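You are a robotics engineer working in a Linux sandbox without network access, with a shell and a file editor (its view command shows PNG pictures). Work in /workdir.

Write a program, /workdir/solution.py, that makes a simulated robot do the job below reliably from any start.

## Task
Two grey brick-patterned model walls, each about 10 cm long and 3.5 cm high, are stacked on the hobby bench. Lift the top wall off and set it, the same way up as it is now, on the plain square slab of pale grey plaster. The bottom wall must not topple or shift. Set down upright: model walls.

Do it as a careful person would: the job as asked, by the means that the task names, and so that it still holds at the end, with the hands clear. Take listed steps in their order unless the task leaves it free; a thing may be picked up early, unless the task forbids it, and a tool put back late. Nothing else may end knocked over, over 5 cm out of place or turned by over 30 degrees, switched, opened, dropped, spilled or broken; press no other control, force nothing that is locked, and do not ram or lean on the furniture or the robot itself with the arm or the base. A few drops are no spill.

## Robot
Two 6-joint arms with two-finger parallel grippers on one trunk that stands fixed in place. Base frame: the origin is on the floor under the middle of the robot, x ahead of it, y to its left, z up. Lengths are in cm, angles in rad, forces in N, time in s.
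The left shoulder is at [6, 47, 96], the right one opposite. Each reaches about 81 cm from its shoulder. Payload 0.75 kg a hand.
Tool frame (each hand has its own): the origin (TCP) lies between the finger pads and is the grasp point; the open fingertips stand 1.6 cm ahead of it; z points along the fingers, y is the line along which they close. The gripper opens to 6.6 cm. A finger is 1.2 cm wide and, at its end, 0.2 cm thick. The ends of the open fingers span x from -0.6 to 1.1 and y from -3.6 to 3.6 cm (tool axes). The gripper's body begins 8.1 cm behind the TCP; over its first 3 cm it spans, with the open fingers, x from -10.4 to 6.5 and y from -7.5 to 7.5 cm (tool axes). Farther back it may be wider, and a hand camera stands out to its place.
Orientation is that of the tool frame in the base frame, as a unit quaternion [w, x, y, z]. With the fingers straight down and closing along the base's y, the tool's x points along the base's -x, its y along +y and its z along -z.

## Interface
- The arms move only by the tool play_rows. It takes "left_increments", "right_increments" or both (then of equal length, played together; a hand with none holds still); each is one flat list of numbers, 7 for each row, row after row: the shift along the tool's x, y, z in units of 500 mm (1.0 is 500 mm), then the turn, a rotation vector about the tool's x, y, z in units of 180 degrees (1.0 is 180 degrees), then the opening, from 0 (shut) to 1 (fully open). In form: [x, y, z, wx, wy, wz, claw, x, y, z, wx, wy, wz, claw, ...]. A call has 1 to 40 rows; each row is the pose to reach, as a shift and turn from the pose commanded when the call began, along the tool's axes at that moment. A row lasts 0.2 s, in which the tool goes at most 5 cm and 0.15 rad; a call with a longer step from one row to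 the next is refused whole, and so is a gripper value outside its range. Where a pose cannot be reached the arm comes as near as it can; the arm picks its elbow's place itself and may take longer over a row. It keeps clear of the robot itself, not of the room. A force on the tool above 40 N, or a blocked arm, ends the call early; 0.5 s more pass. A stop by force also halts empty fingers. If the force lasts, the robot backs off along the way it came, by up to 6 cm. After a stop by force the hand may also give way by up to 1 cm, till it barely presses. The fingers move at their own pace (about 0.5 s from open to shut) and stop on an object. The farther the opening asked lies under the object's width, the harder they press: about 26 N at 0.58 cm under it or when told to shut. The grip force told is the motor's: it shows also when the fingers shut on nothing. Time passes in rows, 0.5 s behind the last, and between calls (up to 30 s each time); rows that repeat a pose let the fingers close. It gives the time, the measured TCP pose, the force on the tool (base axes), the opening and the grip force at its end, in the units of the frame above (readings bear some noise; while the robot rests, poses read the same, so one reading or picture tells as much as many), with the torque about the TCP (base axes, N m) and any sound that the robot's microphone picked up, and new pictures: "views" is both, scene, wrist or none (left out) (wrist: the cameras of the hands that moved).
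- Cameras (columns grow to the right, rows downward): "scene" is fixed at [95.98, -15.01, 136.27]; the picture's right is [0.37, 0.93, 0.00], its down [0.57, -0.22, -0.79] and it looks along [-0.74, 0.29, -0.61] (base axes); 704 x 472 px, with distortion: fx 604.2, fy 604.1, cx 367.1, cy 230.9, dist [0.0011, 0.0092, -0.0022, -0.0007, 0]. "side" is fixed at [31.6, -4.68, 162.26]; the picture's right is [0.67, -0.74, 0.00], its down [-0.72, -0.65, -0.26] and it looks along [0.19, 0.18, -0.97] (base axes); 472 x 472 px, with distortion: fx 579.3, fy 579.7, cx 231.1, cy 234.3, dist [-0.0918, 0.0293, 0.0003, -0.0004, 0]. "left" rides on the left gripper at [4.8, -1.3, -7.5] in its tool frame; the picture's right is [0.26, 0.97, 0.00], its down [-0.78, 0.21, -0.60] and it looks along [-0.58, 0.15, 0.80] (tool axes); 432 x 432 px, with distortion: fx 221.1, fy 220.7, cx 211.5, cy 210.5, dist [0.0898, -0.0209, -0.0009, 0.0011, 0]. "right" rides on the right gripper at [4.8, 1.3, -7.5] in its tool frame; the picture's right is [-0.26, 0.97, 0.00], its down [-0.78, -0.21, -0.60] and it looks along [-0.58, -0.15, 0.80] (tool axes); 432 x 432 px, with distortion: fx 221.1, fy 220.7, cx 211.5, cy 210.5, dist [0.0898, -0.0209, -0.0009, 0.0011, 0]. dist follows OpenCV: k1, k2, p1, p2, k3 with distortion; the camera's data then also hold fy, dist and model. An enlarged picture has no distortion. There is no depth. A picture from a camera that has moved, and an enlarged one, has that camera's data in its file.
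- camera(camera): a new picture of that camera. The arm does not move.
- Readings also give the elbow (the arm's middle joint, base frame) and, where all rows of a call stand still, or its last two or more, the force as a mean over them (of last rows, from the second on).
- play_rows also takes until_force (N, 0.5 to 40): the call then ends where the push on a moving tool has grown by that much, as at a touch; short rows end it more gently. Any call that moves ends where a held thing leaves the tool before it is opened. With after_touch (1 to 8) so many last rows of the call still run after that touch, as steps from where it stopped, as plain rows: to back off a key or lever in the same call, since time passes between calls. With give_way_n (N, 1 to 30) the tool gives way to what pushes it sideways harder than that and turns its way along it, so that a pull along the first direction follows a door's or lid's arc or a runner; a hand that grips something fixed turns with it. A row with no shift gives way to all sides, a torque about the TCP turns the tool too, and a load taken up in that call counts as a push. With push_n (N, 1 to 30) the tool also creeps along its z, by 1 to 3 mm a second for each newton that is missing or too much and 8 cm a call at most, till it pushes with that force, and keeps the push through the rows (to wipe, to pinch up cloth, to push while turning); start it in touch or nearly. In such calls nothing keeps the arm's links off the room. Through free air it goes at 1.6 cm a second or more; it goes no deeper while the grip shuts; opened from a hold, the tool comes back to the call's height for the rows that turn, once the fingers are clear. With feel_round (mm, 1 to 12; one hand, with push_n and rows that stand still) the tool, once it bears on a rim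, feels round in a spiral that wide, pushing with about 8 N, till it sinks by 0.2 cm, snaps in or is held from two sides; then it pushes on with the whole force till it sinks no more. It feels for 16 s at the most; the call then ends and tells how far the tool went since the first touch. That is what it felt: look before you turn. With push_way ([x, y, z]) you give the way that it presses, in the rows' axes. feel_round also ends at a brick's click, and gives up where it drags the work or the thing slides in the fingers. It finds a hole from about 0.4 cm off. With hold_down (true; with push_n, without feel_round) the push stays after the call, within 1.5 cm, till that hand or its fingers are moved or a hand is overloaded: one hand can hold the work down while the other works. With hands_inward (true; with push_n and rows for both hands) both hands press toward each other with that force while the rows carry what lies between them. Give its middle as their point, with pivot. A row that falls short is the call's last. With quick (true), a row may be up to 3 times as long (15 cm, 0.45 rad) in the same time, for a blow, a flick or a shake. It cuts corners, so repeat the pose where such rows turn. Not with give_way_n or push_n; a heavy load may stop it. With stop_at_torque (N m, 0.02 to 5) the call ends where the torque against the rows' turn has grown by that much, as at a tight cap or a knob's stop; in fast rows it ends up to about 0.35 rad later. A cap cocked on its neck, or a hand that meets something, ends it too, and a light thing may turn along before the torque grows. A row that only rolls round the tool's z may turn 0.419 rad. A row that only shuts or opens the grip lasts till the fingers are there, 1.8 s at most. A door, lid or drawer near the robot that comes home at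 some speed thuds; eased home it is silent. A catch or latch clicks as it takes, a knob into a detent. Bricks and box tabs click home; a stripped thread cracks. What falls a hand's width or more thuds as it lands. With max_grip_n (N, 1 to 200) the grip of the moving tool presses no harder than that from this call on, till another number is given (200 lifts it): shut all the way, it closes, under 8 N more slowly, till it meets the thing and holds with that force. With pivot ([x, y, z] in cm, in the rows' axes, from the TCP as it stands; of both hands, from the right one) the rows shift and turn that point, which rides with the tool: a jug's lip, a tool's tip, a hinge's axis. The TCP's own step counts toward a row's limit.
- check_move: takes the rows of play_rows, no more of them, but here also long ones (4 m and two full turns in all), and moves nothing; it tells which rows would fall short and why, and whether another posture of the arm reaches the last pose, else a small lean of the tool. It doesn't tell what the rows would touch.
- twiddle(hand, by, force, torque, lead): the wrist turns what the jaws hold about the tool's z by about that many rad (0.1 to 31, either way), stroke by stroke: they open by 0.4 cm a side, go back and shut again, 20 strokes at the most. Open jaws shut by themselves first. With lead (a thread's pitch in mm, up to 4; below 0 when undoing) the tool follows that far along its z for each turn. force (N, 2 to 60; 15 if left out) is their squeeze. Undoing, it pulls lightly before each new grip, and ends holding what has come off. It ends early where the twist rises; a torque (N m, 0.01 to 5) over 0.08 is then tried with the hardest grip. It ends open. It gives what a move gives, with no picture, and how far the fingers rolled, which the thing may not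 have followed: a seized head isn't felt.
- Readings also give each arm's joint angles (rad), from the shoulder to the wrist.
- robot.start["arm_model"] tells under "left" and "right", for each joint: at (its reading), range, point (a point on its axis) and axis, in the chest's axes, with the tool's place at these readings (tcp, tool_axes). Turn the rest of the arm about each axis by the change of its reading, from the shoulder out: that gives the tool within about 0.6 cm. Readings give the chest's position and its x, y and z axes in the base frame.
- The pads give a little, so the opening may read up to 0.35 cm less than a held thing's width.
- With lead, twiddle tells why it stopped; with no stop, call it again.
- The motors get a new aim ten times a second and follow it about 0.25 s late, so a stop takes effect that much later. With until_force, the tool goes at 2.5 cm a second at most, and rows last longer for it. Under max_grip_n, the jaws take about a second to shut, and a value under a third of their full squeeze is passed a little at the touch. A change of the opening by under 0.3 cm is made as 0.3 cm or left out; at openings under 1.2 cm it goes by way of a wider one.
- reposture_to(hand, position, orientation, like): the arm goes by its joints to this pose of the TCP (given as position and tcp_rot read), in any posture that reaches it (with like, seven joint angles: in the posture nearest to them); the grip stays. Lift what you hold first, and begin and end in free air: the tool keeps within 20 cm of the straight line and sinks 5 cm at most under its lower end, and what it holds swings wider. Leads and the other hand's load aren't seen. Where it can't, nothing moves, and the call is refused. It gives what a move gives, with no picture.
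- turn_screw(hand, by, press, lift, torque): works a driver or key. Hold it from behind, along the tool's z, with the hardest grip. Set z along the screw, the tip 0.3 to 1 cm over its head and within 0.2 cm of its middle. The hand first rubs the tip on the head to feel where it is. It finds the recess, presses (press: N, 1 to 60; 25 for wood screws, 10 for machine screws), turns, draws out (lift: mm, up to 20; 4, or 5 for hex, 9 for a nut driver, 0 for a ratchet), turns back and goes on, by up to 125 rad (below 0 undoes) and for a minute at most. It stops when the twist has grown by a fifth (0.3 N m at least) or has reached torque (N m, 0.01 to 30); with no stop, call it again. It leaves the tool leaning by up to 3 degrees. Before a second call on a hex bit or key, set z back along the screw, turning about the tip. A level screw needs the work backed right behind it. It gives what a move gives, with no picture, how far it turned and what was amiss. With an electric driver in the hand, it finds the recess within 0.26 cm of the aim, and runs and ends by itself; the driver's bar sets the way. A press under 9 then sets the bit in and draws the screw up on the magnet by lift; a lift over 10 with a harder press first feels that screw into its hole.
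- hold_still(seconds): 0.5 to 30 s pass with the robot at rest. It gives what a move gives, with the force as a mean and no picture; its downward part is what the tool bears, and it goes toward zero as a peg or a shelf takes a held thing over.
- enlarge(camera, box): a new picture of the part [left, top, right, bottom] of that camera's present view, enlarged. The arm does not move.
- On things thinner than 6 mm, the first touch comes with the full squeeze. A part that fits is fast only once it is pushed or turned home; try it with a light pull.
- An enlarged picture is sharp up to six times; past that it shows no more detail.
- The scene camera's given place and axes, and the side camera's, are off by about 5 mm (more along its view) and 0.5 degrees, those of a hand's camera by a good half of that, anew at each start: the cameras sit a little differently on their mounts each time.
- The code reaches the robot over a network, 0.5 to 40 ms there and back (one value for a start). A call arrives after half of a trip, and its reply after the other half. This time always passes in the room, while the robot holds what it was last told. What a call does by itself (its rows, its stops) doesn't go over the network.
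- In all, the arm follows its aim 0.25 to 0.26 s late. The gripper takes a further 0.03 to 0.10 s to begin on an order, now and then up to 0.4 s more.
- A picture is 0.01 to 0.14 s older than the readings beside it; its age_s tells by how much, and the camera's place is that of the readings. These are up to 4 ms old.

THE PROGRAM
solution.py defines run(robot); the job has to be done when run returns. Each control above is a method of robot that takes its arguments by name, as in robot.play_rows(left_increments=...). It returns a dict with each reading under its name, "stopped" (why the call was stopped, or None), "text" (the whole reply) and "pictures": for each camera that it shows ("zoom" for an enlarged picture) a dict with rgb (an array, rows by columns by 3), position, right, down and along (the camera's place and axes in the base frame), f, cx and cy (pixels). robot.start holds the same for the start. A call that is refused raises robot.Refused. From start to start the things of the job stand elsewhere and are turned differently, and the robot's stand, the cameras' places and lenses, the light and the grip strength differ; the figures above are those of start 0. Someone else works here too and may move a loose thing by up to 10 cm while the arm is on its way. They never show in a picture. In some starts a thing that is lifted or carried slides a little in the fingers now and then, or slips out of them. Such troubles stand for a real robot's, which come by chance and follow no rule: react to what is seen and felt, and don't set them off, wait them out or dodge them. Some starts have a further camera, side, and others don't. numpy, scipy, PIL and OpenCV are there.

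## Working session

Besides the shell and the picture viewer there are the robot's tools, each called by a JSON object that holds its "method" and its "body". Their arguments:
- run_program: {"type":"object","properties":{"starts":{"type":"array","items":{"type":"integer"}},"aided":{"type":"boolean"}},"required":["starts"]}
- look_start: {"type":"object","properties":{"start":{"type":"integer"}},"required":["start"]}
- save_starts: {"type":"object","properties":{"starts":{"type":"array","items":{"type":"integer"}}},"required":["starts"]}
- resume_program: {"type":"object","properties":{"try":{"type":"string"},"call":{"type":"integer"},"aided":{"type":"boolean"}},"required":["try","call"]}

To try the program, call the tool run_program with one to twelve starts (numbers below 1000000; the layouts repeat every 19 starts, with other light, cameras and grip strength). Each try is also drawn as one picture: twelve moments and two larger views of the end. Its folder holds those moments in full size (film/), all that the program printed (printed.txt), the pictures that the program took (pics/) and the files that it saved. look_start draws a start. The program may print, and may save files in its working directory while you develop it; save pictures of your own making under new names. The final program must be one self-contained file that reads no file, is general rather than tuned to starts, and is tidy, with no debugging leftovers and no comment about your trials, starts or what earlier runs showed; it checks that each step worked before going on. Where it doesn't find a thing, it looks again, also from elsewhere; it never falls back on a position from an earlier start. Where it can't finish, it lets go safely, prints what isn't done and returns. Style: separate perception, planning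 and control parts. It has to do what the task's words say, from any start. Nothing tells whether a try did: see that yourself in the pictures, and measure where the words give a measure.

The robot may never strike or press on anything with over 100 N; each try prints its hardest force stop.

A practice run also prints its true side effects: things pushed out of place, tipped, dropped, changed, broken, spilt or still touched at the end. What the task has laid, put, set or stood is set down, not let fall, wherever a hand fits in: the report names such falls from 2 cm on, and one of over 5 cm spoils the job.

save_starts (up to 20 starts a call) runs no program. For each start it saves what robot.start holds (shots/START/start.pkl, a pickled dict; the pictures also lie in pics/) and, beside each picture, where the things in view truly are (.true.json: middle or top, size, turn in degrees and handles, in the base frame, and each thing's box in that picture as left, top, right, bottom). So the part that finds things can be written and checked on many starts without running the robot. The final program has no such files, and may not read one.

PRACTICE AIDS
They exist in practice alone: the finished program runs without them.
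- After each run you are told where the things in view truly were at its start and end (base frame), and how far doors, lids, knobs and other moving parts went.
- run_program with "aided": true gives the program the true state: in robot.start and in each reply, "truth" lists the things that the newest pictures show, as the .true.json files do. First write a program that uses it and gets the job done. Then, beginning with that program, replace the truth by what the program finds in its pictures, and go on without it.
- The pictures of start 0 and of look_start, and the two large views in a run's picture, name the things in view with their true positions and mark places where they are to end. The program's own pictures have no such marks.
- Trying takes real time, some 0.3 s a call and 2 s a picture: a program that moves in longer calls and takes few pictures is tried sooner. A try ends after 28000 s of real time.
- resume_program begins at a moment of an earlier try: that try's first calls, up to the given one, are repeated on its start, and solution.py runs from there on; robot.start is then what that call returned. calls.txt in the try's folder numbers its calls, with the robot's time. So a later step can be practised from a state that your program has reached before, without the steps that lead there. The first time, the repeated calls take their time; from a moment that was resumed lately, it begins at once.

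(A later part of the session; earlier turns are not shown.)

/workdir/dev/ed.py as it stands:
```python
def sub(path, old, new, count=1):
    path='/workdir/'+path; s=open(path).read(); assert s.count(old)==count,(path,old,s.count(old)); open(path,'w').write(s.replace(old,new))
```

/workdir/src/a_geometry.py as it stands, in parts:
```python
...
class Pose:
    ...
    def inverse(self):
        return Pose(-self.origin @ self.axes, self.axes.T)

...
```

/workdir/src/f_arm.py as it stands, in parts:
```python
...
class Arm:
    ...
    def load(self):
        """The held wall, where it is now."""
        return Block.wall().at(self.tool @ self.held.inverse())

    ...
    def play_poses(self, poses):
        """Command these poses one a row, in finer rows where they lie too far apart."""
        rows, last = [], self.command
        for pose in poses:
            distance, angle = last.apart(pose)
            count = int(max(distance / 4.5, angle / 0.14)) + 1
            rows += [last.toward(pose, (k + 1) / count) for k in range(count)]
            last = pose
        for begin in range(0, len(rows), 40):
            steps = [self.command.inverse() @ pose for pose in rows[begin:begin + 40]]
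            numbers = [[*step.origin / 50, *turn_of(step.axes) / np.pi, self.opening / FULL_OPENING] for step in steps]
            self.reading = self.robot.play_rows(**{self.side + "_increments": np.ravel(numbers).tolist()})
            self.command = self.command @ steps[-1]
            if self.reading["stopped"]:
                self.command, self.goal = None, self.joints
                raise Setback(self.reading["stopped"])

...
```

```bash
cd /workdir && cat src/g_job.py; cat dev/debug.py dev/drop.py
```

```text
class Job:
    """The steps of the job, each checked before the next, and the ways back from a setback."""
    ROUNDS = 14
    FAR, NEAR = (10.0, 8.0), (3.0, 3.5)
    HOVER, TOUCH_LAG, LONG_SLIDE = 2.5, 0.45, 1.2

    def __init__(self, robot):
        self.arms = [Arm(robot, side) for side in ("left", "right")]
        self.observer = Observer(robot, self.arms)

    @property
    def world(self):
        return self.observer.world

    @property
    def partner(self):
        return self.arms[self.arm is self.arms[0]]

    def do(self):
        self.observer.survey(self.outlooks())
        setback = False
        for _ in range(self.ROUNDS):
            try:
                if setback:
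                    self.recover()
                    setback = False
                if self.arm.held is None and self.world.wall_on_slab:
                    return self.finish()
                if self.arm.held is None:
                    self.take()
                self.deliver()
            except Setback as trouble:
                print(f"Setback: {trouble}.")
                setback = True
        raise Unfinished("there were too many setbacks")

    def outlooks(self):
        """Views of the bench from afar, each from elsewhere or with the arms out of the way."""
        yield from self.observer.fixed_views()
        for arm in self.arms:
            arm.park()
        yield from self.observer.fixed_views()
        for arm in self.arms:
            arm.travel(lookout(arm.chain, WORK_MIDDLE - 8.0 * arm.chain.sign * LEFT, 32.0))
            view = arm.view()
            arm.park()
            yield arm.side, view

    # -------------------------------------------------------------- taking

    def take(self):
        """Approach in stages, with a look at each, grip the wall and lift it."""
        world, grasp = self.world, self.plan_grasp()
        arm = self.arm = grasp.arm
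        self.partner.park()
        arm.travel(stand_off(grasp.tool(world.wall.pose), *self.FAR))
        if "stack" in self.observer.notice_moves():
            raise Setback("the stack has been moved")
        self.look_at_wall()
        arm.glide(stand_off(self.plan_grasp(arm).tool(world.wall.pose), *self.NEAR), pace=1.2)
        self.look_at_wall()
        grasp = self.plan_grasp(arm)
        arm.settle(stand_off(grasp.tool(world.wall.pose), *self.NEAR), within=0.4)
        arm.settle(grasp.tool(world.wall.pose), within=0.2)
        self.look_at_wall(close=True)
        self.lift(grasp)

    def plan_grasp(self, at_hand=None):
        grasp = choose_grasp(self.arms, self.world, at_hand)
        if grasp is None:
            raise Unfinished("no arm can take the wall where it is")
        if at_hand not in (None, grasp.arm):
            raise Setback("the wall is out of this arm's reach")
        return grasp

    def look_at_wall(self, close=False):
        if self.observer.sight_wall(self.arm, close) > (1.0 if close else 2.5):
            raise Setback("the wall has been moved")

    def lift(self, grasp):
        """Grip the wall and lift it.  If it slides far down in the fingers, put it back and take a fresh hold."""
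        arm, world = self.arm, self.world
        tool, wall = grasp.tool(world.wall.pose), grasp.squared(world.wall.pose)
        for tries_left in (2, 1, 0):
            arm.settle(tool)
            arm.grip(grasp.loose_opening)
            arm.grip(0.0)
            arm.held, world.stacked = wall.inverse() @ arm.tool, False
            if not arm.feels_wall():
                raise Setback("the fingers did not close on the wall")
            arm.glide(arm.tool.shifted(CARRY_GAP * UP), pace=0.5)
            if self.observer.sight_hold(arm) < self.LONG_SLIDE or not tries_left:
                return
            self.set_down(wall)
            arm.release()

    # ---------------------------------------------------------- delivering

    def deliver(self):
        """Carry the wall to the slab, or to the bench for the next leg of its way, and stand it there."""
        arm, world, observer = self.arm, self.world, self.observer
        observer.notice_moves()
        for _ in range(4):
            place = self.plan_place()
            self.carry(place)
            if "slab" in observer.notice_moves():
                continue
            if place.on_slab:
                observer.sight_slab(arm)
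            if arm.load.pose.apart(place.pose(world).shifted(self.HOVER * UP))[0] < 1.5:
                break
        else:
            raise Setback("the wall's place is hard to come at")
        self.put_down(place)
        observer.sight_wall(arm, least=observer.SURE_NEAR)
        if place.on_slab:
            observer.sight_slab(arm)
        arm.park()

    def plan_place(self, aside=False):
        """The best place for the held wall: on its way to the slab or, aside, the nearest clear one."""
        arm, places = self.arm, Destinations(self.arm, self.partner, self.world)
        place = places.nearest(arm.held, arm.load.pose) if aside else places.best(arm.held, arm.load.pose)
        if not np.isfinite(place.cost):
            raise Unfinished("there is no place within reach to stand the wall")
        return place

    def carry(self, place):
        arm, world = self.arm, self.world
        goal = place.pose(world).shifted(self.HOVER * UP) @ arm.held
        arm.follow([arm.joints_for(tool) for tool in carry_path(arm, goal, [world.base, world.slab])])
        self.observer.sight_hold(arm)

    def put_down(self, place):
        """From just above a place, take a last look, stand the wall there and draw the fingers back."""
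        arm, world = self.arm, self.world
        arm.glide(place.pose(world).shifted(1.5 * UP) @ arm.held)
        self.observer.sight_hold(arm)
        if place.on_slab:
            self.observer.sight_slab(arm, close=True)
        self.set_down(place.pose(world))
        arm.release()
        arm.glide(stand_off(arm.tool, 3.0, 4.0))
        arm.glide(stand_off(arm.tool, 7.0, 5.0), pace=1.2)

    def set_down(self, wall):
        """Lower the wall in small steps till the arm stops following: then the wall is borne."""
        arm = self.arm
        goal = wall @ arm.held
        above = min(arm.tool.origin[2] - goal.origin[2], 1.0)
        arm.glide(goal.shifted(max(above, 0.3) * UP))
        for height in np.arange(above - 0.4, -2.0, -0.3):
            arm.glide(goal.shifted(height * UP), learn=False)
            reached = arm.tool.origin[2] - goal.origin[2]
            if reached - height > self.TOUCH_LAG and reached < 0.9:
                arm.relax()
                self.world.wall = self.world.wall.at(wall)
                return
            if reached - height > 3 * self.TOUCH_LAG:
                break
        raise Setback("the wall is not borne at the height that it should be")

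    def put_aside(self):
        place = self.plan_place(aside=True)
        self.carry(place)
        self.put_down(place)

    # -------------------------------------------------- setbacks and the end

    def recover(self):
        """Back away from the trouble, and look for whatever is missing."""
        arm, world = self.arm, self.world
        if arm.feels_wall():
            arm.rise(arm.tool.origin[2] + 1.5)
            self.observer.sight_hold(arm)
            if "slab" not in world.missing:
                return
            self.put_aside()
        self.withdraw()
        if world.stacked and world.missing:
            self.observer.survey(self.outlooks())
            return
        if "wall" in world.missing:
            self.find_wall()
        if "slab" in world.missing:
            self.observer.find_slab(self.outlooks())

    def withdraw(self):
        """Open the fingers and raise them; a wall that they should have held is missing."""
        arm, world = self.arm, self.world
        if arm.held is not None:
            world.wall, arm.held = arm.load, None
            world.missing.add("wall")
        arm.grip(FULL_OPENING)
        arm.rise(BENCH_Z + 14.0)

    def find_wall(self):
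        for spot in self.observer.wall_suspects(self.outlooks()):
            self.partner.park()
            self.arm.travel(lookout(self.arm.chain, spot, 15.0))
            if self.observer.find_wall(self.arm, spot):
                return
        raise Unfinished("the top wall is nowhere to be seen")

    def finish(self):
        self.arm.park()
        if not self.observer.base_stands(self.outlooks()):
            print("The bottom wall can't be seen standing in its place.")
        print("The top wall stands on the slab.")

    def give_up(self, errors):
        """Stand the wall aside if it is held, let go and take the hands away, as far as each of these works."""
        steps = [self.put_aside] * self.arm.feels_wall() + [self.withdraw] + [arm.park for arm in self.arms]
        for step in steps:
            with suppress(*errors):
                step()


def run(robot):
    job, errors = Job(robot), (Unfinished, Setback, robot.Refused)
    try:
        job.do()
    except errors as reason:
        print(f"Not done: the top wall does not stand on the slab, since {reason}.")
        job.give_up(errors)


# ---- development only
import pickle, time as _t
np.set_printoptions(suppress=True, precision=2, linewidth=170)
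_LOG = []
import builtins
_TR = open("trace.txt", "w")
def print(*a):
    builtins.print(*a, file=_TR, flush=True)
    if not str(a[0]).startswith((" ", "depth", "place")): builtins.print(*a)
def _draw(view, blocks):
    im = view.rgb[..., ::-1].astype(np.uint8).copy(); im[view.open == 0, 0] //= 2
    for b, c in zip(blocks, [(255, 0, 255), (0, 255, 0), (0, 0, 255)]):
        p, _, _, rim = b.outline(view.eye, 0.3); j = b.joints(view.eye, 0.4)[0]
        for q in view.project(np.vstack([p[rim>0], j])): cv2.circle(im, tuple(np.round(q).astype(int).tolist()), 0 if c[0] else 1, c, -1)
    return im
_measure = measure
_N = [0]
def measure(view, block, others, spread, *a, **k):
    m, ag = _measure(view, block, others, spread, *a, **k)[:2]
    if _QUIET[0]: return m, ag
    b = block.moved(m); _N[0] += 1
    print(f"   measure#{_N[0]} {'slab' if not block.bricks else 'wall' if block.size[2] < 5 else 'stack'} shift", b.pose.origin - block.pose.origin, "turn", np.degrees(turn_of(m.axes)), "agreed %.2f" % ag)
    im = _draw(view, [block, b]); cv2.putText(im, f"{_N[0]} {ag:.2f}", (5, 425), 0, .7, (255, 255, 255), 2); cv2.imwrite(f"m{_N[0]:02d}.jpg", im)
    _LOG.append(dict(kind="measure", truth=_T[0], n=_N[0], rgb=view.rgb.astype(np.uint8), open=view.open, camera=(view.camera.origin, view.camera.axes), focal=view.focal, centre=view.centre, dist=view.dist,
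                     blocks=[(x.pose.origin, x.pose.axes, x.size, x.rounding, x.bricks) for x in [block, *others]], spread=spread, agreed=ag, motion=(m.origin, m.axes)))
    return m, ag
_follow = Arm.drive
def _f(self, path, learn=True):
    q0 = self.joints; goal = np.array(path[-1])
    try: _follow(self, path, learn)
    finally:
        a, b = self.chain.tool(goal), self.chain.tool(self.joints)
        print(f"  t={self.reading['time']} {self.side} rows {len(path)} at", self.tool.origin, "err", b.origin - a.origin, "dq", np.round((self.joints - goal) * 1000).astype(int), "way", self.way.astype(int), "mid", np.round(self.middle * 1000).astype(int), "slack %.1f" % self.chain.slack(a), "F", self.reading[self.side + '_wrist_force'], "w", self.width, self.reading["stopped"] or "")
        if self.reading["stopped"]: print("STOP", self.reading["stopped"][:150], "slack %.1f" % self.chain.slack(b), "w", self.width)
        _LOG.append(dict(kind="follow", side=self.side, q0=q0, goal=goal, q=self.joints, way=self.way, learn=learn, aim=None if self.command is None else self.chain.joints(self.command), text=self.reading["text"]))
Arm.drive = _f
_grip = Arm.grip
def _g(self, o):
    _grip(self, o); print(f"  t={self.reading['time']} grip {o}: width {self.width} force {self.reading[self.side + '_finger_force']} at", self.tool.origin)
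Arm.grip = _g
_tc = Arm.take_command
def _t2(self):
    a = self.tool.origin; _tc(self); print(f"  t={self.reading['time']} sync {self.side} moved", self.tool.origin - a, self.reading["stopped"])
Arm.take_command = _t2
Grasp.__repr__ = lambda g: f"{g.arm.side} span {span(g.held)} tilt {np.degrees(np.arcsin(g.held.axes[0, 2])):.0f} off {-g.held.place(1.2 * UP)[0]:.1f} skew {np.degrees(g.skew):.0f}"
_pg, _pp = Job.plan_grasp, Job.plan_place
def _pg2(self, at_hand=None):
    g = _pg(self, at_hand); print("  grasp", g); _S.append(g); return g
def _pp2(self, aside=False):
    p = _pp(self, aside); print("  place", p.cost, p.on_slab, p.pose(self.world).origin, np.degrees(p.pose(self.world).heading)); return p
_S = []
_lg = Arm.release
def _lg2(self):
    print("leg:", _S[-1], "| slid", "%.1f cm %.0f deg" % (lambda d: (d[0], np.degrees(d[1])))(_S[-1].held.apart(self.held))); _lg(self)
Job.plan_grasp, Job.plan_place, Arm.release = _pg2, _pp2, _lg2
_acc = Arm.accept
def _acc2(self, tool):
    f = self.chain.tool(self.joints).inverse() @ tool.shifted(-self.shift); r = _acc(self, tool)
    print("     flex", self.side, f.origin, np.degrees(turn_of(f.axes)), "q", self.joints[3:], r); return r
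Arm.accept = _acc2
_ff = find_fallen
def find_fallen(view, near, others):
    n = _N[0]; _QUIET[0] = True; r = _ff(view, near, others); _QUIET[0] = False
    _LOG.append(dict(kind="fallen", truth=_T[0], rgb=view.rgb.astype(np.uint8), open=view.open, camera=(view.camera.origin, view.camera.axes), focal=view.focal, centre=view.centre, dist=view.dist,
                     blocks=[(x.pose.origin, x.pose.axes, x.size, x.rounding, x.bricks) for x in [Block.wall(*near[:2]), *others]], spread=None))
    print("fallen %.2f" % r[0], r[1] and (r[1].pose.origin, r[1].pose.axes[2]))
    _N[0] += 1; cv2.imwrite(f"m{_N[0]:02d}.jpg", _draw(view, [others[0], r[1] or others[1]])); return r
_QUIET = [False]
_search = search
def search(view, block, *a):
    r = _search(view, block, *a); print("   search", block.size, "%.2f" % r[0], r[1] and r[1].pose.origin); return r
_nm = Observer.notice_moves
def _nm2(self):
    r = _nm(self)
    if r: print("moved", r)
    return r
Observer.notice_moves = _nm2
_ev = evidence
def evidence(*a):
    r = _ev(*a); _QUIET[0] or print("     evidence %.2f" % r); return r
_run = run
_T = [None]
def run(robot):
    cam = robot.camera
    def camera(**k):
        r = cam(**k); t = r.get("truth")
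        if t is not None:
            t = t["things"] if isinstance(t, dict) else t
            _T[0] = [x for x in t if "wall" in x["name"] or "plaster" in x["name"]]
            print("   truth", [(x["centre"], x["yaw"], x.get("tilt")) for x in _T[0]])
        return r
    robot.camera = camera
    try: _run(robot)
    finally: pickle.dump(_LOG, open("log.pkl", "wb"))

# ---- test fixture: let the wall go in mid-carry
_carry = Job.carry
_DROPPED = []
def _carry2(self, place):
    if _DROPPED: return _carry(self, place)
    _DROPPED.append(1)
    arm, world = self.arm, self.world
    rng = np.random.default_rng(int(abs(arm.robot.start["pictures"]["scene"]["position"][0]) * 100))
    goal = place.pose(world).shifted(self.HOVER * UP) @ arm.held
    path = carry_path(arm, goal, [world.base, world.slab])
    n = int(len(path) * rng.uniform(*DROP_SHARE))
    arm.follow([arm.joints_for(t) for t in path[:n]])
    roll = rng.choice([-1, 1]) * rng.uniform(*DROP_ROLL)
    w = arm.load.pose; held = arm.held
    arm.glide(Pose(w.origin, w.axes @ about(AHEAD, roll)) @ held)
    arm.grip(FULL_OPENING)
    arm.held = w.inverse() @ arm.tool
    print("DROP at", w.origin, "heading %.0f roll %.0f" % (np.degrees(w.heading), np.degrees(roll)))
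    raise Setback("test drop")
Job.carry = _carry2
```

```bash
cd /workdir && python3 - <<'E'
import sys; sys.path.insert(0,'dev')
from ed import sub
sub('src/f_arm.py','''            steps = [self.command.inverse() @ pose for pose in rows[begin:begin + 40]]
''','''            batch = rows[begin:begin + 40]
            steps = [self.command.inverse() @ pose for pose in batch]
''')
sub('src/f_arm.py','self.command = self.command @ steps[-1]','self.command = batch[-1]')
E
ls runs | tail -12; grep -v "^  t=.*rows" runs/016_start13/trace.txt | cut -c1-220 | sed -n '/DROP/,$p' | head -90
```

```text
013_start68
013_start69
013_start70
013_start71
014_start0
015_start54
015_start66
015_start70
016_start10
016_start12
016_start13
016_start17
DROP at [ 60.17 -10.39  86.9 ] heading 69 roll 29
Setback: test drop.
  t=48.6 grip 6.6: width 6.56 force 0.0 at [ 59.71 -12.22  87.74]
   truth [([57.1, -10.1, 81.1], -100.0, 90), ([60.7, -20.2, 80.9], 114.0, 0), ([58.1, 5.0, 81.8], -92.0, 0)]
fallen 1.02 (array([ 57.28, -10.64,  80.37]), array([-0.03,  1.  , -0.02]))
  grasp right span 3.6 tilt 39 off -0.0 skew 15
   truth [([57.1, -10.1, 81.1], -100.0, 90), ([60.7, -20.2, 80.9], 114.0, 0), ([58.1, 5.0, 81.8], -92.0, 0)]
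   truth [([57.1, -10.1, 81.1], -100.0, 90), ([60.7, -20.2, 80.9], 114.0, 0), ([58.1, 5.0, 81.8], -92.0, 0)]
   search [9.  9.  1.8] 0.75 [ 61.15 -19.54  80.9 ]
   search [9.  9.  1.8] 0.83 [ 60.82 -19.86  80.9 ]
   truth [([57.1, -10.1, 81.1], -100.0, 90), ([60.7, -20.2, 80.9], 114.0, 0), ([58.1, 5.0, 81.8], -92.0, 0)]
   measure#14 wall shift [-0.09  1.07 -0.01] turn [0.91 0.05 0.64] agreed 0.92
     evidence 0.96
     flex right [-0.12  0.   -0.15] [1.23 0.76 0.25] q [ 0.69  1.32 -1.58] True
  grasp right span 3.6 tilt 39 off -0.0 skew 0
   truth [([57.1, -10.1, 81.1], -100.0, 90), ([60.7, -20.2, 80.9], 114.0, 0), ([58.1, 5.0, 81.8], -92.0, 0)]
   measure#15 wall shift [ 0.06 -0.21  0.09] turn [-0.69  0.35  0.12] agreed 0.98
     evidence 1.02
     flex right [-0.03  0.   -0.05] [1.46 0.02 0.17] q [ 0.76  0.92 -1.41] True
  grasp right span 3.6 tilt 39 off -0.0 skew 2
   truth [([57.1, -10.1, 81.1], -100.0, 90), ([60.7, -20.2, 80.9], 114.0, 0), ([58.1, 5.0, 81.8], -92.0, 0)]
   measure#16 wall shift [0.01 0.01 0.02] turn [-0.28  0.13  0.08] agreed 0.91
     evidence 0.95
     flex right [-0.02  0.   -0.04] [ 1.58 -0.27  0.16] q [ 0.74  0.92 -1.38] True
  t=88.6 grip 4.739626340159546: width 4.76 force 0.1 at [ 57.38 -10.61  82.6 ]
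  t=89.9 grip 0.0: width 3.5 force 24.0 at [ 57.32 -10.54  82.5 ]
   truth [([57.1, -10.0, 83.2], -99.0, 90), ([60.7, -20.2, 80.9], 114.0, 0), ([58.1, 5.0, 81.8], -92.0, 0)]
   measure#17 wall shift [ 0.02  0.03 -0.06] turn [ 0.09  0.08 -0.99] agreed 0.95
   truth [([57.2, -10.0, 83.2], -99.0, 90), ([60.7, -20.2, 80.9], 114.0, 0), ([58.1, 5.0, 81.8], -92.0, 0)]
   truth [([57.2, -10.0, 83.2], -99.0, 90), ([60.7, -20.2, 80.9], 114.0, 0), ([58.1, 5.0, 81.8], -92.0, 0)]
   search [9.  9.  1.8] 0.00 None
   search [9.  9.  1.8] 0.00 None
  place 9.93740973470332 False [ 54.  -10.8  85. ] -97.5
   truth [([53.0, -10.2, 88.1], -99.0, 92), ([60.7, -20.2, 80.9], 114.0, 0), ([58.1, 5.0, 81.8], -92.0, 0)]
   measure#18 wall shift [-0.    0.03 -0.01] turn [0.29 0.06 0.1 ] agreed 0.95
   truth [([53.0, -10.2, 88.1], -100.0, 92), ([60.7, -20.2, 80.9], 114.0, 0), ([58.1, 5.0, 81.8], -92.0, 0)]
   truth [([53.0, -10.2, 88.1], -100.0, 92), ([60.7, -20.2, 80.9], 114.0, 0), ([58.1, 5.0, 81.8], -92.0, 0)]
   search [9.  9.  1.8] 0.98 [ 60.33 -19.9   80.9 ]
   search [9.  9.  1.8] 0.82 [ 60.68 -19.67  80.9 ]
   truth [([53.1, -10.2, 86.7], -108.0, 90), ([60.7, -20.2, 80.9], 114.0, 0), ([58.1, 5.0, 81.8], -92.0, 0)]
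   measure#19 wall shift [-0.  0. -0.] turn [0.04 0.09 0.11] agreed 0.94
leg: right span 3.6 tilt 39 off -0.0 skew 2 | slid 0.0 cm 2 deg
  t=112.6 grip 4.4: width 4.42 force 0.0 at [ 52.58 -10.57  85.7 ]
  t=113.9 grip 6.6: width 6.6 force 0.2 at [ 52.58 -10.57  85.7 ]
   truth [([53.2, -10.2, 85.0], -7.0, 90), ([60.7, -20.2, 80.9], 114.0, 0), ([58.1, 5.0, 81.8], -92.0, 0)]
   measure#20 wall shift [ 0.28  0.03 -0.27] turn [-0.62  0.89  0.14] agreed 1.00
     evidence 1.02
     flex right [ 0.06  0.01 -0.1 ] [1.92 0.52 0.83] q [-1.03  1.08 -1.43] True
  grasp right span 2.2 tilt 42 off -0.0 skew 0
   truth [([53.2, -10.2, 85.0], -7.0, 90), ([60.7, -20.2, 80.9], 114.0, 0), ([58.1, 5.0, 81.8], -92.0, 0)]
   truth [([53.2, -10.2, 85.0], -7.0, 90), ([60.7, -20.2, 80.9], 114.0, 0), ([58.1, 5.0, 81.8], -92.0, 0)]
   search [9.  9.  1.8] 0.97 [ 60.33 -19.9   80.9 ]
   search [9.  9.  1.8] 0.94 [ 60.82 -19.82  80.9 ]
   truth [([53.2, -10.2, 85.0], -7.0, 90), ([60.7, -20.2, 80.9], 114.0, 0), ([58.1, 5.0, 81.8], -92.0, 0)]
   measure#21 wall shift [-1.67  1.09  0.52] turn [1.01 2.4  4.01] agreed 0.91
     evidence 0.95
   measure#22 wall shift [ 0.13 -0.58  0.48] turn [ 0.45  2.34 -6.66] agreed 0.91
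     evidence 0.95
   measure#23 wall shift [-0.11 -2.71 -2.24] turn [-4.72  1.99 -2.86] agreed 0.73
     evidence 0.83
   measure#24 wall shift [ 0.16 -0.16  0.35] turn [ 0.06 -0.05 10.24] agreed 0.39
     evidence 0.64
   measure#25 wall shift [ 0.32 -2.5  -2.28] turn [ -3.68   1.71 -18.18] agreed 0.50
     evidence 0.67
     flex right [-0.18  0.    0.12] [-1.95 -0.13  0.99] q [0.95 0.98 1.43] True
  grasp right span 2.2 tilt 42 off -0.0 skew 0
   truth [([53.2, -10.2, 85.0], -7.0, 90), ([60.7, -20.2, 80.9], 114.0, 0), ([58.1, 5.0, 81.8], -92.0, 0)]
   measure#26 wall shift [-0.02 -0.17 -0.17] turn [0.04 0.04 0.02] agreed 0.80
     evidence 0.90
   measure#27 wall shift [ 0.37 -0.45 -0.19] turn [ 0.04 -0.01 10.89] agreed 0.80
     evidence 0.90
   measure#28 wall shift [ 0.01 -0.29 -0.19] turn [-1.16  1.31  6.4 ] agreed 0.46
     evidence 0.69
   measure#29 wall shift [-1.13 -0.22  0.08] turn [-0.01 -0.4   4.71] agreed 0.33
     evidence 0.46
   measure#30 wall shift [ 0.19  0.38 -0.24] turn [-0.81 -0.11 -1.68] agreed 0.38
     evidence 0.49
     flex right [-0.05 -0.    0.01] [-1.99 -0.17  0.96] q [0.98 0.94 1.48] True
  grasp right span 2.2 tilt 42 off -0.0 skew 0
   truth [([53.2, -10.2, 85.0], -7.0, 90), ([60.7, -20.2, 80.9], 114.0, 0), ([58.1, 5.0, 81.8], -92.0, 0)]
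   measure#31 wall shift [-0.02  0.01  0.04] turn [ 0.31 -0.28 -0.87] agreed 0.87
     evidence 0.94
     flex right [-0.07  0.    0.03] [-1.25 -0.51  0.62] q [1.01 0.88 1.48] True
  t=144.2 grip 3.2: width 3.2 force 0.0 at [ 53.62 -10.67  85.69]
  t=145.5 grip 0.0: width 2.1 force 24.1 at [ 53.66 -10.64  85.67]
   truth [([53.5, -9.9, 86.5], -101.0, 90), ([60.7, -20.2, 80.9], 114.0, 0), ([58.1, 5.0, 81.8], -92.0, 0)]
   measure#32 wall shift [ 0.09  0.06 -0.04] turn [ 0.32  0.37 -0.35] agreed 0.86
   truth [([53.5, -9.9, 86.5], -106.0, 90), ([60.7, -20.2, 80.9], 114.0, 0), ([58.1, 5.0, 81.8], -92.0, 0)]
   truth [([53.5, -9.9, 86.5], -106.0, 90), ([60.7, -20.2, 80.9], 114.0, 0), ([58.1, 5.0, 81.8], -92.0, 0)]
   search [9.  9.  1.8] 0.10 [ 56.66 -21.75  80.9 ]
```

View /workdir/runs/016_start13/film.png

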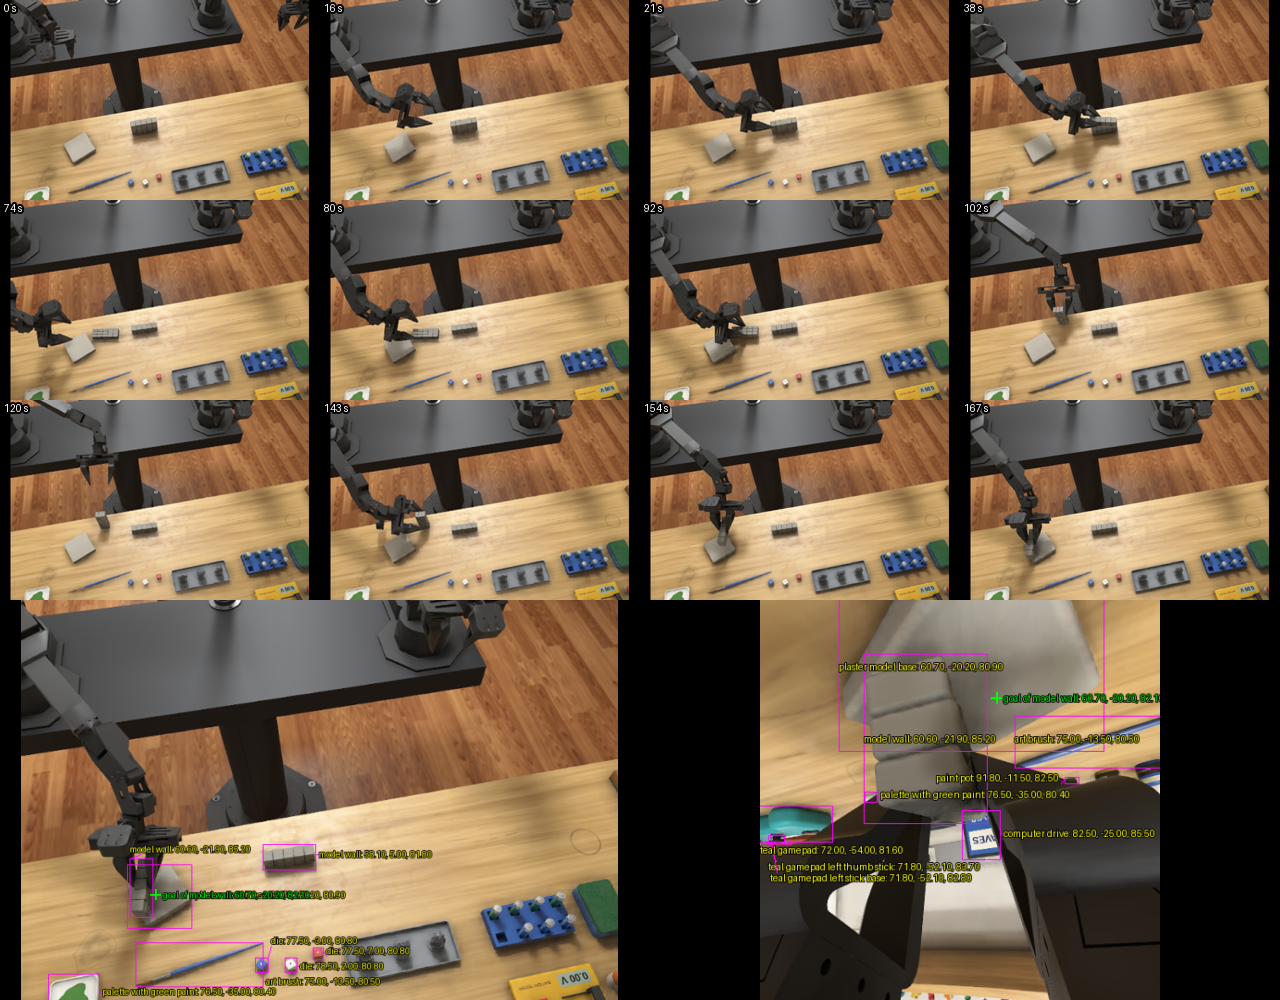

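```bash
cd /workdir && sed -n '/measure#32/,$p' runs/016_start13/trace.txt | cut -c1-250 | head -70; tail -5 runs/016_start13/printed.txt | cut -c1-250
```

```text
   measure#32 wall shift [ 0.09  0.06 -0.04] turn [ 0.32  0.37 -0.35] agreed 0.86
   truth [([53.5, -9.9, 86.5], -106.0, 90), ([60.7, -20.2, 80.9], 114.0, 0), ([58.1, 5.0, 81.8], -92.0, 0)]
   truth [([53.5, -9.9, 86.5], -106.0, 90), ([60.7, -20.2, 80.9], 114.0, 0), ([58.1, 5.0, 81.8], -92.0, 0)]
   search [9.  9.  1.8] 0.10 [ 56.66 -21.75  80.9 ]
   search [9.  9.  1.8] 0.00 None
  place 1.2888461016971844 True [ 60.75 -19.73  83.6 ] -12.0
  t=154.1 right rows 20 at [ 58.35 -16.87  89.08] err [-1.71  2.69  2.2 ] dq [ 62 -25 -33  25  75  20] way [ 1  1  1 -1 -1  1] mid [-20 -24  20 -18 -11  -5] slack 9.2 F [4.3, 3.0, 5.2] w 2.1 
   truth [([58.3, -16.6, 88.5], 167.0, 1), ([60.7, -20.2, 80.9], 114.0, 0), ([58.1, 5.0, 81.8], -92.0, 0)]
   measure#33 wall shift [-0.01  0.04  0.01] turn [0.19 0.12 0.1 ] agreed 0.93
   truth [([58.3, -16.6, 88.4], 167.0, 1), ([60.7, -20.2, 80.9], 114.0, 0), ([58.1, 5.0, 81.8], -92.0, 0)]
   truth [([58.3, -16.6, 88.4], 167.0, 1), ([60.7, -20.2, 80.9], 114.0, 0), ([58.1, 5.0, 81.8], -92.0, 0)]
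   search [9.  9.  1.8] 0.39 [ 60.37 -19.9   80.9 ]
   search [9.  9.  1.8] 0.00 None
   truth [([58.3, -16.6, 88.4], 167.0, 1), ([60.7, -20.2, 80.9], 114.0, 0), ([58.1, 5.0, 81.8], -92.0, 0)]
   measure#34 slab shift [ 0.7  -1.04 -0.2 ] turn [-0.02  0.57 -0.38] agreed 0.98
     evidence 0.92
   measure#35 slab shift [-0.29  0.05 -0.21] turn [ 0.17  0.75 -0.35] agreed 0.96
     evidence 0.91
   measure#36 slab shift [ 3.91  1.45 -0.22] turn [ 0.13  0.01 -0.25] agreed 0.97
     evidence 0.92
   measure#37 slab shift [ 1.79 -4.14 -0.15] turn [-0.7   0.3  -0.44] agreed 0.96
     evidence 0.91
   measure#38 slab shift [-2.37  4.95 -0.28] turn [  0.99   1.19 -11.43] agreed 0.94
     evidence 0.90
     flex right [-0.19 -0.   -0.1 ] [-1.54 -1.06  0.52] q [-0.81  0.87  1.37] True
  place 0.10192799758527366 True [ 61.55 -20.75  83.6 ] -8.0
  t=158.4 right rows 5 at [ 59.99 -20.27  87.14] err [-0.87  0.39  0.28] dq [ 20  -8  -2  13  45 -14] way [-1  1  1 -1 -1 -1] mid [-35 -18  22 -27 -29   5] slack 9.8 F [7.1, 6.0, 2.1] w 2.1 
   truth [([59.9, -19.9, 86.4], 172.0, 2), ([60.7, -20.2, 80.9], 114.0, 0), ([58.1, 5.0, 81.8], -92.0, 0)]
   measure#39 wall shift [0.02 0.01 0.  ] turn [-0.18 -0.04  0.21] agreed 0.80
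   truth [([59.9, -19.9, 86.4], 172.0, 2), ([60.7, -20.2, 80.9], 114.0, 0), ([58.1, 5.0, 81.8], -92.0, 0)]
   truth [([59.9, -19.9, 86.4], 172.0, 2), ([60.7, -20.2, 80.9], 114.0, 0), ([58.1, 5.0, 81.8], -92.0, 0)]
   search [9.  9.  1.8] 0.00 None
   search [9.  9.  1.8] 0.00 None
   truth [([59.9, -19.9, 86.4], 172.0, 2), ([60.7, -20.2, 80.9], 114.0, 0), ([58.1, 5.0, 81.8], -92.0, 0)]
   measure#40 slab shift [-0.1   0.06 -0.09] turn [-0.07  0.62 -0.28] agreed 0.97
     evidence 0.91
   measure#41 slab shift [-0.4   0.46 -0.09] turn [-0.05  0.65 -0.29] agreed 0.95
     evidence 0.91
   measure#42 slab shift [ 1.71 -3.04 -0.1 ] turn [-0.4   0.22 -0.46] agreed 0.97
     evidence 0.92
   measure#43 slab shift [-0.12 -0.47  0.74] turn [-0.74 -0.46 -3.46] agreed 0.43
     evidence 0.00
   measure#44 slab shift [ 3.81  1.16 -0.1 ] turn [-0.24  0.25 10.9 ] agreed 0.95
     evidence 0.90
     flex right [-0.24 -0.01 -0.16] [-1.78 -1.67  0.5 ] q [-0.8   0.77  1.25] True
  t=162.1 right rows 2 at [ 60.76 -21.76  86.54] err [-0.06 -1.16  0.67] dq [-16 -29  31  -3  -3 -11] way [-1  1 -1 -1 -1  1] mid [-23   0   3 -25 -27  13] slack 9.7 F [4.3, 4.4, 2.8] w 2.1 
   truth [([60.7, -21.5, 85.7], 171.0, 1), ([60.7, -20.2, 80.9], 114.0, 0), ([58.1, 5.0, 81.8], -92.0, 0)]
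   measure#45 wall shift [0.01 0.02 0.09] turn [-0.29 -1.19  0.25] agreed 0.77
   truth [([60.7, -21.5, 85.7], 171.0, 1), ([60.7, -20.2, 80.9], 114.0, 0), ([58.1, 5.0, 81.8], -92.0, 0)]
   measure#46 slab shift [0.   0.06 0.03] turn [ 0.03  0.09 -0.07] agreed 1.00
     evidence 0.91
     flex right [-0.21 -0.01 -0.13] [-1.81 -1.76  0.45] q [-0.81  0.72  1.27] True
  t=164.3 right rows 2 at [ 60.72 -22.19  86.12] err [-0.11 -1.63  0.83] dq [-24 -43  52  -4 -16 -16] way [ 1  1 -1  1  1 -1] mid [ -5  19 -16 -22 -15  25] slack 9.4 F [-13.2, -8.6, 1.7] w 2.1 
  t=165.8 right rows 2 at [ 60.66 -22.29  85.97] err [-0.18 -1.73  1.09] dq [-26 -49  50  13  -8 -35] way [ 1  1 -1 -1  1  1] mid [ -5  19 -16 -22 -15  25] slack 9.4 F [-13.4, -9.5, 0.6] w 2.1 
  t=167.1 right rows 1 at [ 60.7  -22.23  86.01] err [-0.14 -1.67  1.43] dq [-26 -54  47  18  -5 -42] way [ 1  1 -1 -1 -1  1] mid [ -5  19 -16 -22 -15  25] slack 9.4 F [-3.1, -0.5, 2.9] w 2.1 
Setback: the wall is not borne at the height that it should be.
  t=167.1 right rows 3 at [ 60.7  -22.23  86.01] err [ 0.49 -0.08 -1.5 ] dq [ -7  36 -11 -18 -22  19] way [ 1  1 -1 -1 -1  1] mid [ -5  19 -16 -22 -15  25] slack 10.4 F [-3.1, -0.5, 2.9] w 2.1 
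           ~~~~~~~~~~~~~~~~~~~~^^^^^^^^
  File "scipy/spatial/transform/_rotation.pyx", line 1143, in scipy.spatial.transform._rotation.Rotation.from_matrix
ValueError: Non-positive determinant (left-handed or null coordinate frame) in rotation matrix 0: [[ 0. -0.  0.]
 [-0.  0. -0.]
 [ 0. -0.  0.]].
```

```bash
cd /workdir && for s in 12 10; do echo == $s; grep -v "^  t=.*rows" runs/016_start$s/trace.txt | grep -v "search\|evidence" | sed 's/\], -\?[0-9.]*, 0), (\[.*//' | cut -c1-170 | sed -n '/DROP/,$p' | uniq | grep -v "measure#" | head -64; done
```

```text
== 12
DROP at [61.48 -6.03 88.08] heading 68 roll -32
Setback: test drop.
  t=41.9 grip 6.6: width 6.59 force 0.1 at [60.53 -7.7  88.74]
   truth [([59.4, -4.9, 81.1], -135.0, 90), ([64.2, -19.3, 80.9
fallen 1.06 (array([59.76, -6.44, 80.73]), array([-0.07,  1.  ,  0.03]))
  grasp right span 3.6 tilt 39 off -0.0 skew 0
   truth [([59.4, -4.9, 81.1], -135.0, 90), ([64.2, -19.3, 80.9
     flex right [-0.16  0.01 -0.26] [ 1.6  -0.57 -0.56] q [ 0.36  0.4  -0.45] True
  grasp right span 3.6 tilt 39 off 0.7 skew 0
   truth [([59.4, -4.9, 81.1], -135.0, 90), ([64.2, -19.3, 80.9
     flex right [-0.15  0.01 -0.25] [ 1.41 -0.92 -0.4 ] q [ 0.28  0.46 -0.37] True
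  grasp right span 3.6 tilt 39 off 0.7 skew 0
   truth [([59.4, -4.9, 81.1], -135.0, 90), ([64.2, -19.3, 80.9
     flex right [-0.09  0.01 -0.17] [ 1.25 -0.86 -0.29] q [ 0.25  0.51 -0.33] True
  t=85.8 grip 4.6: width 4.59 force 0.1 at [58.93 -6.68 82.58]
  t=87.2 grip 0.0: width 3.48 force 33.0 at [58.93 -6.68 82.58]
   truth [([59.3, -4.7, 83.7], -135.0, 90), ([64.2, -19.3, 80.9
   truth [([59.3, -4.7, 83.7], -135.0, 90), ([64.2, -19.3, 80.9
   truth [([59.3, -4.7, 83.8], -135.0, 90), ([64.2, -19.3, 80.9
  place 10.666766576192748 False [ 55.  -10.8  85. ] -97.5
STOP stopped in row 6 (right hand): the held thing left the tool; the commanded pose is now the measured one slack 5.7 w 0.0
Setback: stopped in row 6 (right hand): the held thing left the tool; the commanded pose is now the measured one.
  t=95.5 sync right moved [-0.04  0.   -0.02] None
  t=97.8 grip 6.6: width 6.59 force 0.1 at [56.79 -7.46 90.7 ]
   truth [([61.7, -11.2, 81.1], -133.0, 90), ([64.2, -19.3, 80.9
fallen 0.99 (array([ 62.31, -12.46,  81.2 ]), array([-0.02,  1.  , -0.  ]))
  grasp right span 3.6 tilt 36 off -0.0 skew 24
   truth [([61.7, -11.2, 81.1], -133.0, 90), ([64.2, -19.3, 80.9
     flex right [0.06 0.   0.05] [ 1.26 -0.1   0.64] q [ 0.62  0.95 -1.23] True
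  grasp right span 3.6 tilt 36 off -0.0 skew 4
   truth [([61.7, -11.2, 81.1], -133.0, 90), ([64.2, -19.3, 80.9
     flex right [-0.08  0.   -0.15] [ 1.7  -0.35  0.22] q [ 0.44  0.63 -0.71] True
  grasp right span 3.6 tilt 36 off -0.0 skew 9
   truth [([61.7, -11.2, 81.1], -133.0, 90), ([64.2, -19.3, 80.9
     flex right [-0.05  0.   -0.11] [ 1.66 -0.28  0.3 ] q [ 0.48  0.7  -0.8 ] True
  t=134.7 grip 5.228318530717958: width 5.29 force 0.1 at [ 61.98 -12.55  82.52]
  t=136.0 grip 0.0: width 3.48 force 32.5 at [ 61.94 -12.46  82.54]
   truth [([61.7, -11.0, 83.2], -124.0, 90), ([64.3, -19.6, 80.9
   truth [([61.7, -11.0, 83.2], -124.0, 90), ([64.3, -19.6, 80.9
  place 11.819024779543096 False [ 56.  -13.2  85. ] -97.5
   truth [([55.1, -11.8, 87.8], 130.0, 90), ([64.3, -19.6, 80.9
   truth [([55.1, -11.8, 87.8], 128.0, 90), ([64.3, -19.6, 80.9
   truth [([55.1, -11.8, 87.8], 127.0, 90), ([64.3, -19.6, 80.9
   truth [([55.1, -12.0, 86.7], 115.0, 91), ([64.3, -19.6, 80.9
leg: right span 3.6 tilt 36 off -0.0 skew 9 | slid 0.1 cm 1 deg
  t=158.7 grip 4.4: width 4.37 force 0.0 at [ 54.69 -13.08  85.93]
  t=160.4 grip 6.6: width 6.59 force 0.2 at [ 54.69 -13.08  85.93]
   truth [([55.3, -12.3, 85.0], 173.0, 90), ([64.3, -19.6, 80.9
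     flex right [-0.06  0.   -0.1 ] [ 1.13  0.08 -0.77] q [-1.12  1.05 -1.34] True
  grasp right span 2.2 tilt 42 off -0.0 skew 0
   truth [([55.3, -12.3, 85.0], 173.0, 90), ([64.3, -19.6, 80.9
     flex right [-0.24  0.    0.06] [-0.39 -0.21 -0.72] q [0.93 1.04 1.45] True
  grasp right span 2.2 tilt 42 off -0.0 skew 0
   truth [([55.3, -12.3, 85.0], 173.0, 90), ([64.3, -19.6, 80.9
     flex right [-0.2   0.    0.03] [-1.2  -0.28 -0.42] q [0.98 0.94 1.5 ] True
  grasp right span 2.2 tilt 42 off -0.0 skew 0
   truth [([55.3, -12.3, 85.0], 173.0, 90), ([64.3, -19.6, 80.9
     flex right [-0.21  0.    0.03] [-1.17 -0.57 -0.38] q [1.   0.91 1.48] True
  t=190.2 grip 3.2: width 3.19 force 0.0 at [ 55.87 -14.04  85.76]
  t=191.5 grip 0.0: width 2.08 force 33.0 at [ 55.86 -14.09  85.76]
   truth [([55.5, -12.4, 86.7], -147.0, 90), ([64.3, -19.6, 80.9
   truth [([55.5, -12.4, 86.8], -147.0, 89), ([64.3, -19.6, 80.9
  place 1.5190262036433595 True [ 64.79 -20.12  83.6 ] 3.082272400678358e-15
   truth [([63.8, -18.9, 86.4], -180.0, 180), ([64.3, -19.6, 80.9
== 10
DROP at [55.72  7.47 87.8 ] heading -87 roll -30
Setback: test drop.
  t=42.2 grip 6.6: width 6.58 force 0.1 at [53.27  9.55 86.22]
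   truth [([54.2, 8.3, 81.1], -79.0, 90), ([58.1, -12.4, 80.9
fallen 0.66 (array([54.27, 10.3 , 81.5 ]), array([-0.01, -0.06,  1.  ]))
  grasp right span 2.2 tilt 51 off 2.1 skew -30
   truth [([54.2, 8.3, 81.1], -79.0, 90), ([58.1, -12.4, 80.9
     flex right [-0.57  0.01 -0.49] [-0.18  0.64 -1.16] q [ 0.99  0.53 -1.31] True
  grasp right span 2.2 tilt 48 off 2.1 skew -30
   truth [([54.2, 8.3, 81.1], -79.0, 90), ([58.1, -12.4, 80.9
Setback: the wall is not where it should be.
  t=79.7 grip 6.6: width 6.6 force 0.1 at [53.23  4.51 85.52]
   truth [([54.2, 8.3, 81.1], -79.0, 90), ([58.1, -12.4, 80.9
fallen 1.02 (array([54.26,  9.81, 81.77]), array([0.  , 1.  , 0.03]))
  grasp right span 3.6 tilt 45 off 2.1 skew -30
   truth [([54.2, 8.3, 81.1], -79.0, 90), ([58.1, -12.4, 80.9
     flex right [0.05 0.   0.12] [ 1.13  1.04 -1.96] q [ 0.79  0.53 -1.08] True
  grasp right span 3.6 tilt 48 off 2.1 skew -30
   truth [([54.2, 8.3, 81.1], -79.0, 90), ([58.1, -12.4, 80.9
     flex right [-0.    0.    0.08] [ 2.12  0.57 -2.48] q [ 0.81  0.56 -1.05] True
  grasp right span 3.6 tilt 48 off 2.1 skew -30
   truth [([54.2, 8.3, 81.1], -79.0, 90), ([58.1, -12.4, 80.9
     flex right [-0.01  0.    0.07] [ 2.44  0.53 -2.57] q [ 0.73  0.61 -0.93] True
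  t=122.2 grip 6.6: width 6.6 force 0.1 at [54.44  7.04 82.59]
  t=123.5 grip 0.0: width 3.48 force 33.3 at [54.4   7.07 82.48]
   truth [([55.5, 9.5, 84.0], -109.0, 90), ([58.1, -12.4, 80.9
   truth [([55.5, 9.5, 84.0], -109.0, 90), ([58.1, -12.4, 80.9
  place 12.378960227803647 False [53.  -3.6 85. ] -90.0
   truth [([53.4, -5.2, 89.6], 156.0, 94), ([58.1, -12.4, 80.9
   truth [([53.4, -5.2, 89.6], 156.0, 94), ([58.1, -12.4, 80.9
  place 10.045055624490033 False [ 54.  -21.6  85. ] -90.0
   truth [([53.8, -23.2, 88.1], 72.0, 94), ([58.1, -12.4, 80.9
   truth [([53.8, -23.2, 88.1], 72.0, 94), ([58.1, -12.4, 80.9
   truth [([54.0, -23.2, 86.8], 91.0, 94), ([58.1, -12.4, 80.9
leg: right span 3.6 tilt 48 off 2.1 skew -30 | slid 1.4 cm 2 deg
  t=156.2 grip 4.4: width 4.38 force 0.1 at [ 52.85 -21.42  89.28]
  t=157.5 grip 6.6: width 6.58 force 0.1 at [ 52.95 -21.43  89.36]
   truth [([54.5, -23.1, 85.0], -91.0, 90), ([58.1, -12.4, 80.9
     flex right [ 0.2   0.01 -0.17] [ 1.03  0.97 -4.73] q [-0.78  0.82 -1.82] True
  grasp right span 2.2 tilt 39 off -0.0 skew 0
   truth [([54.5, -23.1, 85.0], -91.0, 90), ([58.1, -12.4, 80.9
     flex right [-0.39  0.06  0.34] [ 1.25 -0.66 -4.46] q [0.9  1.33 1.3 ] True
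  grasp right span 2.2 tilt 39 off -0.0 skew 0
   truth [([54.5, -23.1, 85.0], -91.0, 90), ([58.1, -12.4, 80.9
     flex right [-0.25  0.05  0.22] [ 1.55 -0.48 -4.6 ] q [1.   1.17 1.27] True
  grasp right span 2.2 tilt 39 off -0.0 skew 0
   truth [([54.5, -23.1, 85.0], -91.0, 90), ([58.1, -12.4, 80.9
     flex right [-0.24  0.05  0.22] [ 1.82 -0.87 -4.61] q [1.06 1.09 1.24] True
  t=184.1 grip 3.2: width 3.18 force 0.2 at [ 54.86 -22.52  85.79]
  t=185.4 grip 0.0: width 2.08 force 32.9 at [ 54.87 -22.48  85.74]
   truth [([54.8, -23.1, 87.6], 164.0, 90), ([58.1, -12.4, 80.9
   truth [([54.8, -23.1, 87.6], 165.0, 90), ([58.1, -12.4, 80.9
  place 1.6611307047136035 True [ 58.18 -12.15  83.6 ] -7.999999999999997
   truth [([57.8, -13.3, 85.5], 173.0, 177), ([58.1, -12.4, 80.9
   truth [([57.8, -13.3, 85.5], 173.0, 177), ([58.1, -12.4, 80.9
     flex right [-0.37  0.07  0.04] [ 0.38 -1.17 -4.41] q [-0.68  0.79  1.33] True
   truth [([58.0, -12.7, 84.9], 172.0, 179), ([58.1, -12.4, 80.9
   truth [([58.0, -12.7, 84.9], 172.0, 179), ([58.1, -12.4, 80.9
     flex right [-0.45  0.07 -0.05] [ 0.08 -1.2  -4.37] q [-0.73  0.83  1.38] True
leg: right span 2.2 tilt 39 off -0.0 skew 0 | slid 0.4 cm 2 deg
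  t=205.3 grip 3.0: width 2.98 force 0.0 at [ 57.75 -11.11  85.2 ]
  t=206.6 grip 6.6: width 6.58 force 0.0 at [ 57.75 -11.11  85.2 ]
Not done: the top wall does not stand on the slab, since row 1 steps farther than a row can; nothing moved.
  t=210.1 grip 6.6: width 6.58 force 0.0 at [ 54.94 -11.19  95.68]
```

```bash
cd /workdir && cat dev/lib.py | head -70; python3 - <<'E'
import pickle, cv2, numpy as np
ims=[]
for r in ['016_start13','016_start12','016_start17']:
    L=pickle.load(open(f'runs/{r}/log.pkl','rb'))
    ms=[x for x in L if x['kind'] in('measure','fallen')]
    f=[i for i,x in enumerate(ms) if x['kind']=='fallen'][0]
    ims.append(np.hstack([ms[i]['rgb'] for i in (1,f,f+2)]))
cv2.imwrite('v.png',np.vstack(ims)[...,::-1])
E
```

```text
import pickle,glob,json,time,sys
exec(''.join(open(f).read() for f in sorted(glob.glob('/workdir/src/*.py'))))
def truth(i):
    th={}
    for f in glob.glob(f'/workdir/shots/{i}/pics/*.true.json'):
        for t in json.load(open(f))['things']: th[t['name']]=t
    w,b=th['model wall'],th['plaster model base']
    return Block.wall(*w['centre'][:2],np.radians(w['yaw']),storeys=2),Block.slab(*b['centre'][:2],np.radians(b['yaw']))
def nominal(side):
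    s=1 if side=='right' else -1
    A=np.column_stack([[-s*0.256,0.967,0],[-0.776,-s*0.205,-0.597],[-0.577,-s*0.153,0.802]]);u,_,v=np.linalg.svd(A)
    return Pose(np.array([4.8,s*1.3,-7.5]),u@v)
def draw(view,blocks,k=1.0,box=None):
    im=view.rgb[...,::-1].astype(np.uint8).copy(); im[view.open==0,0]//=2
    im=cv2.resize(im,None,fx=k,fy=k,interpolation=cv2.INTER_CUBIC)
    for b,c in zip(blocks,[(0,255,0),(255,0,255),(0,0,255),(255,255,0)]):
        p,_,_,rim=b.outline(view.eye,0.3);j=b.joints(view.eye,0.4)[0]
        for q in (view.project(np.vstack([p[rim>0],j]))+.5)*k-.5: cv2.circle(im,tuple(np.round(q).astype(int).tolist()),1,c,-1)
    return im
def load_measure(o):
    cam=Pose(*o['camera']);v=View(dict(rgb=o['rgb'],right=cam.axes[:,0],down=cam.axes[:,1],along=cam.axes[:,2],position=cam.origin,f=o['focal'][0],fy=o['focal'][1],cx=o['centre'][0],cy=o['centre'][1],dist=o['dist']))
    v.rgb=o['rgb'].astype(np.float32);v.bright=v.rgb.mean(2);v.chroma=v.rgb[...,0]-v.rgb[...,2];v.open=o['open'].copy()
    B=[Block(Pose(a,b),c,d,e) for a,b,c,d,e in o['blocks']]
    return v,B[0],B[1:],o['spread']
def sheet(ims,n=4,k=1.0):
    ims=list(ims)
    while len(ims)%n: ims.append(ims[0]*0)
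    im=np.vstack([np.hstack(ims[j:j+n]) for j in range(0,len(ims),n)]);cv2.imwrite('/workdir/v.png',cv2.resize(im,None,fx=k,fy=k,interpolation=cv2.INTER_AREA))
np.set_printoptions(suppress=True,precision=2,linewidth=170)
```

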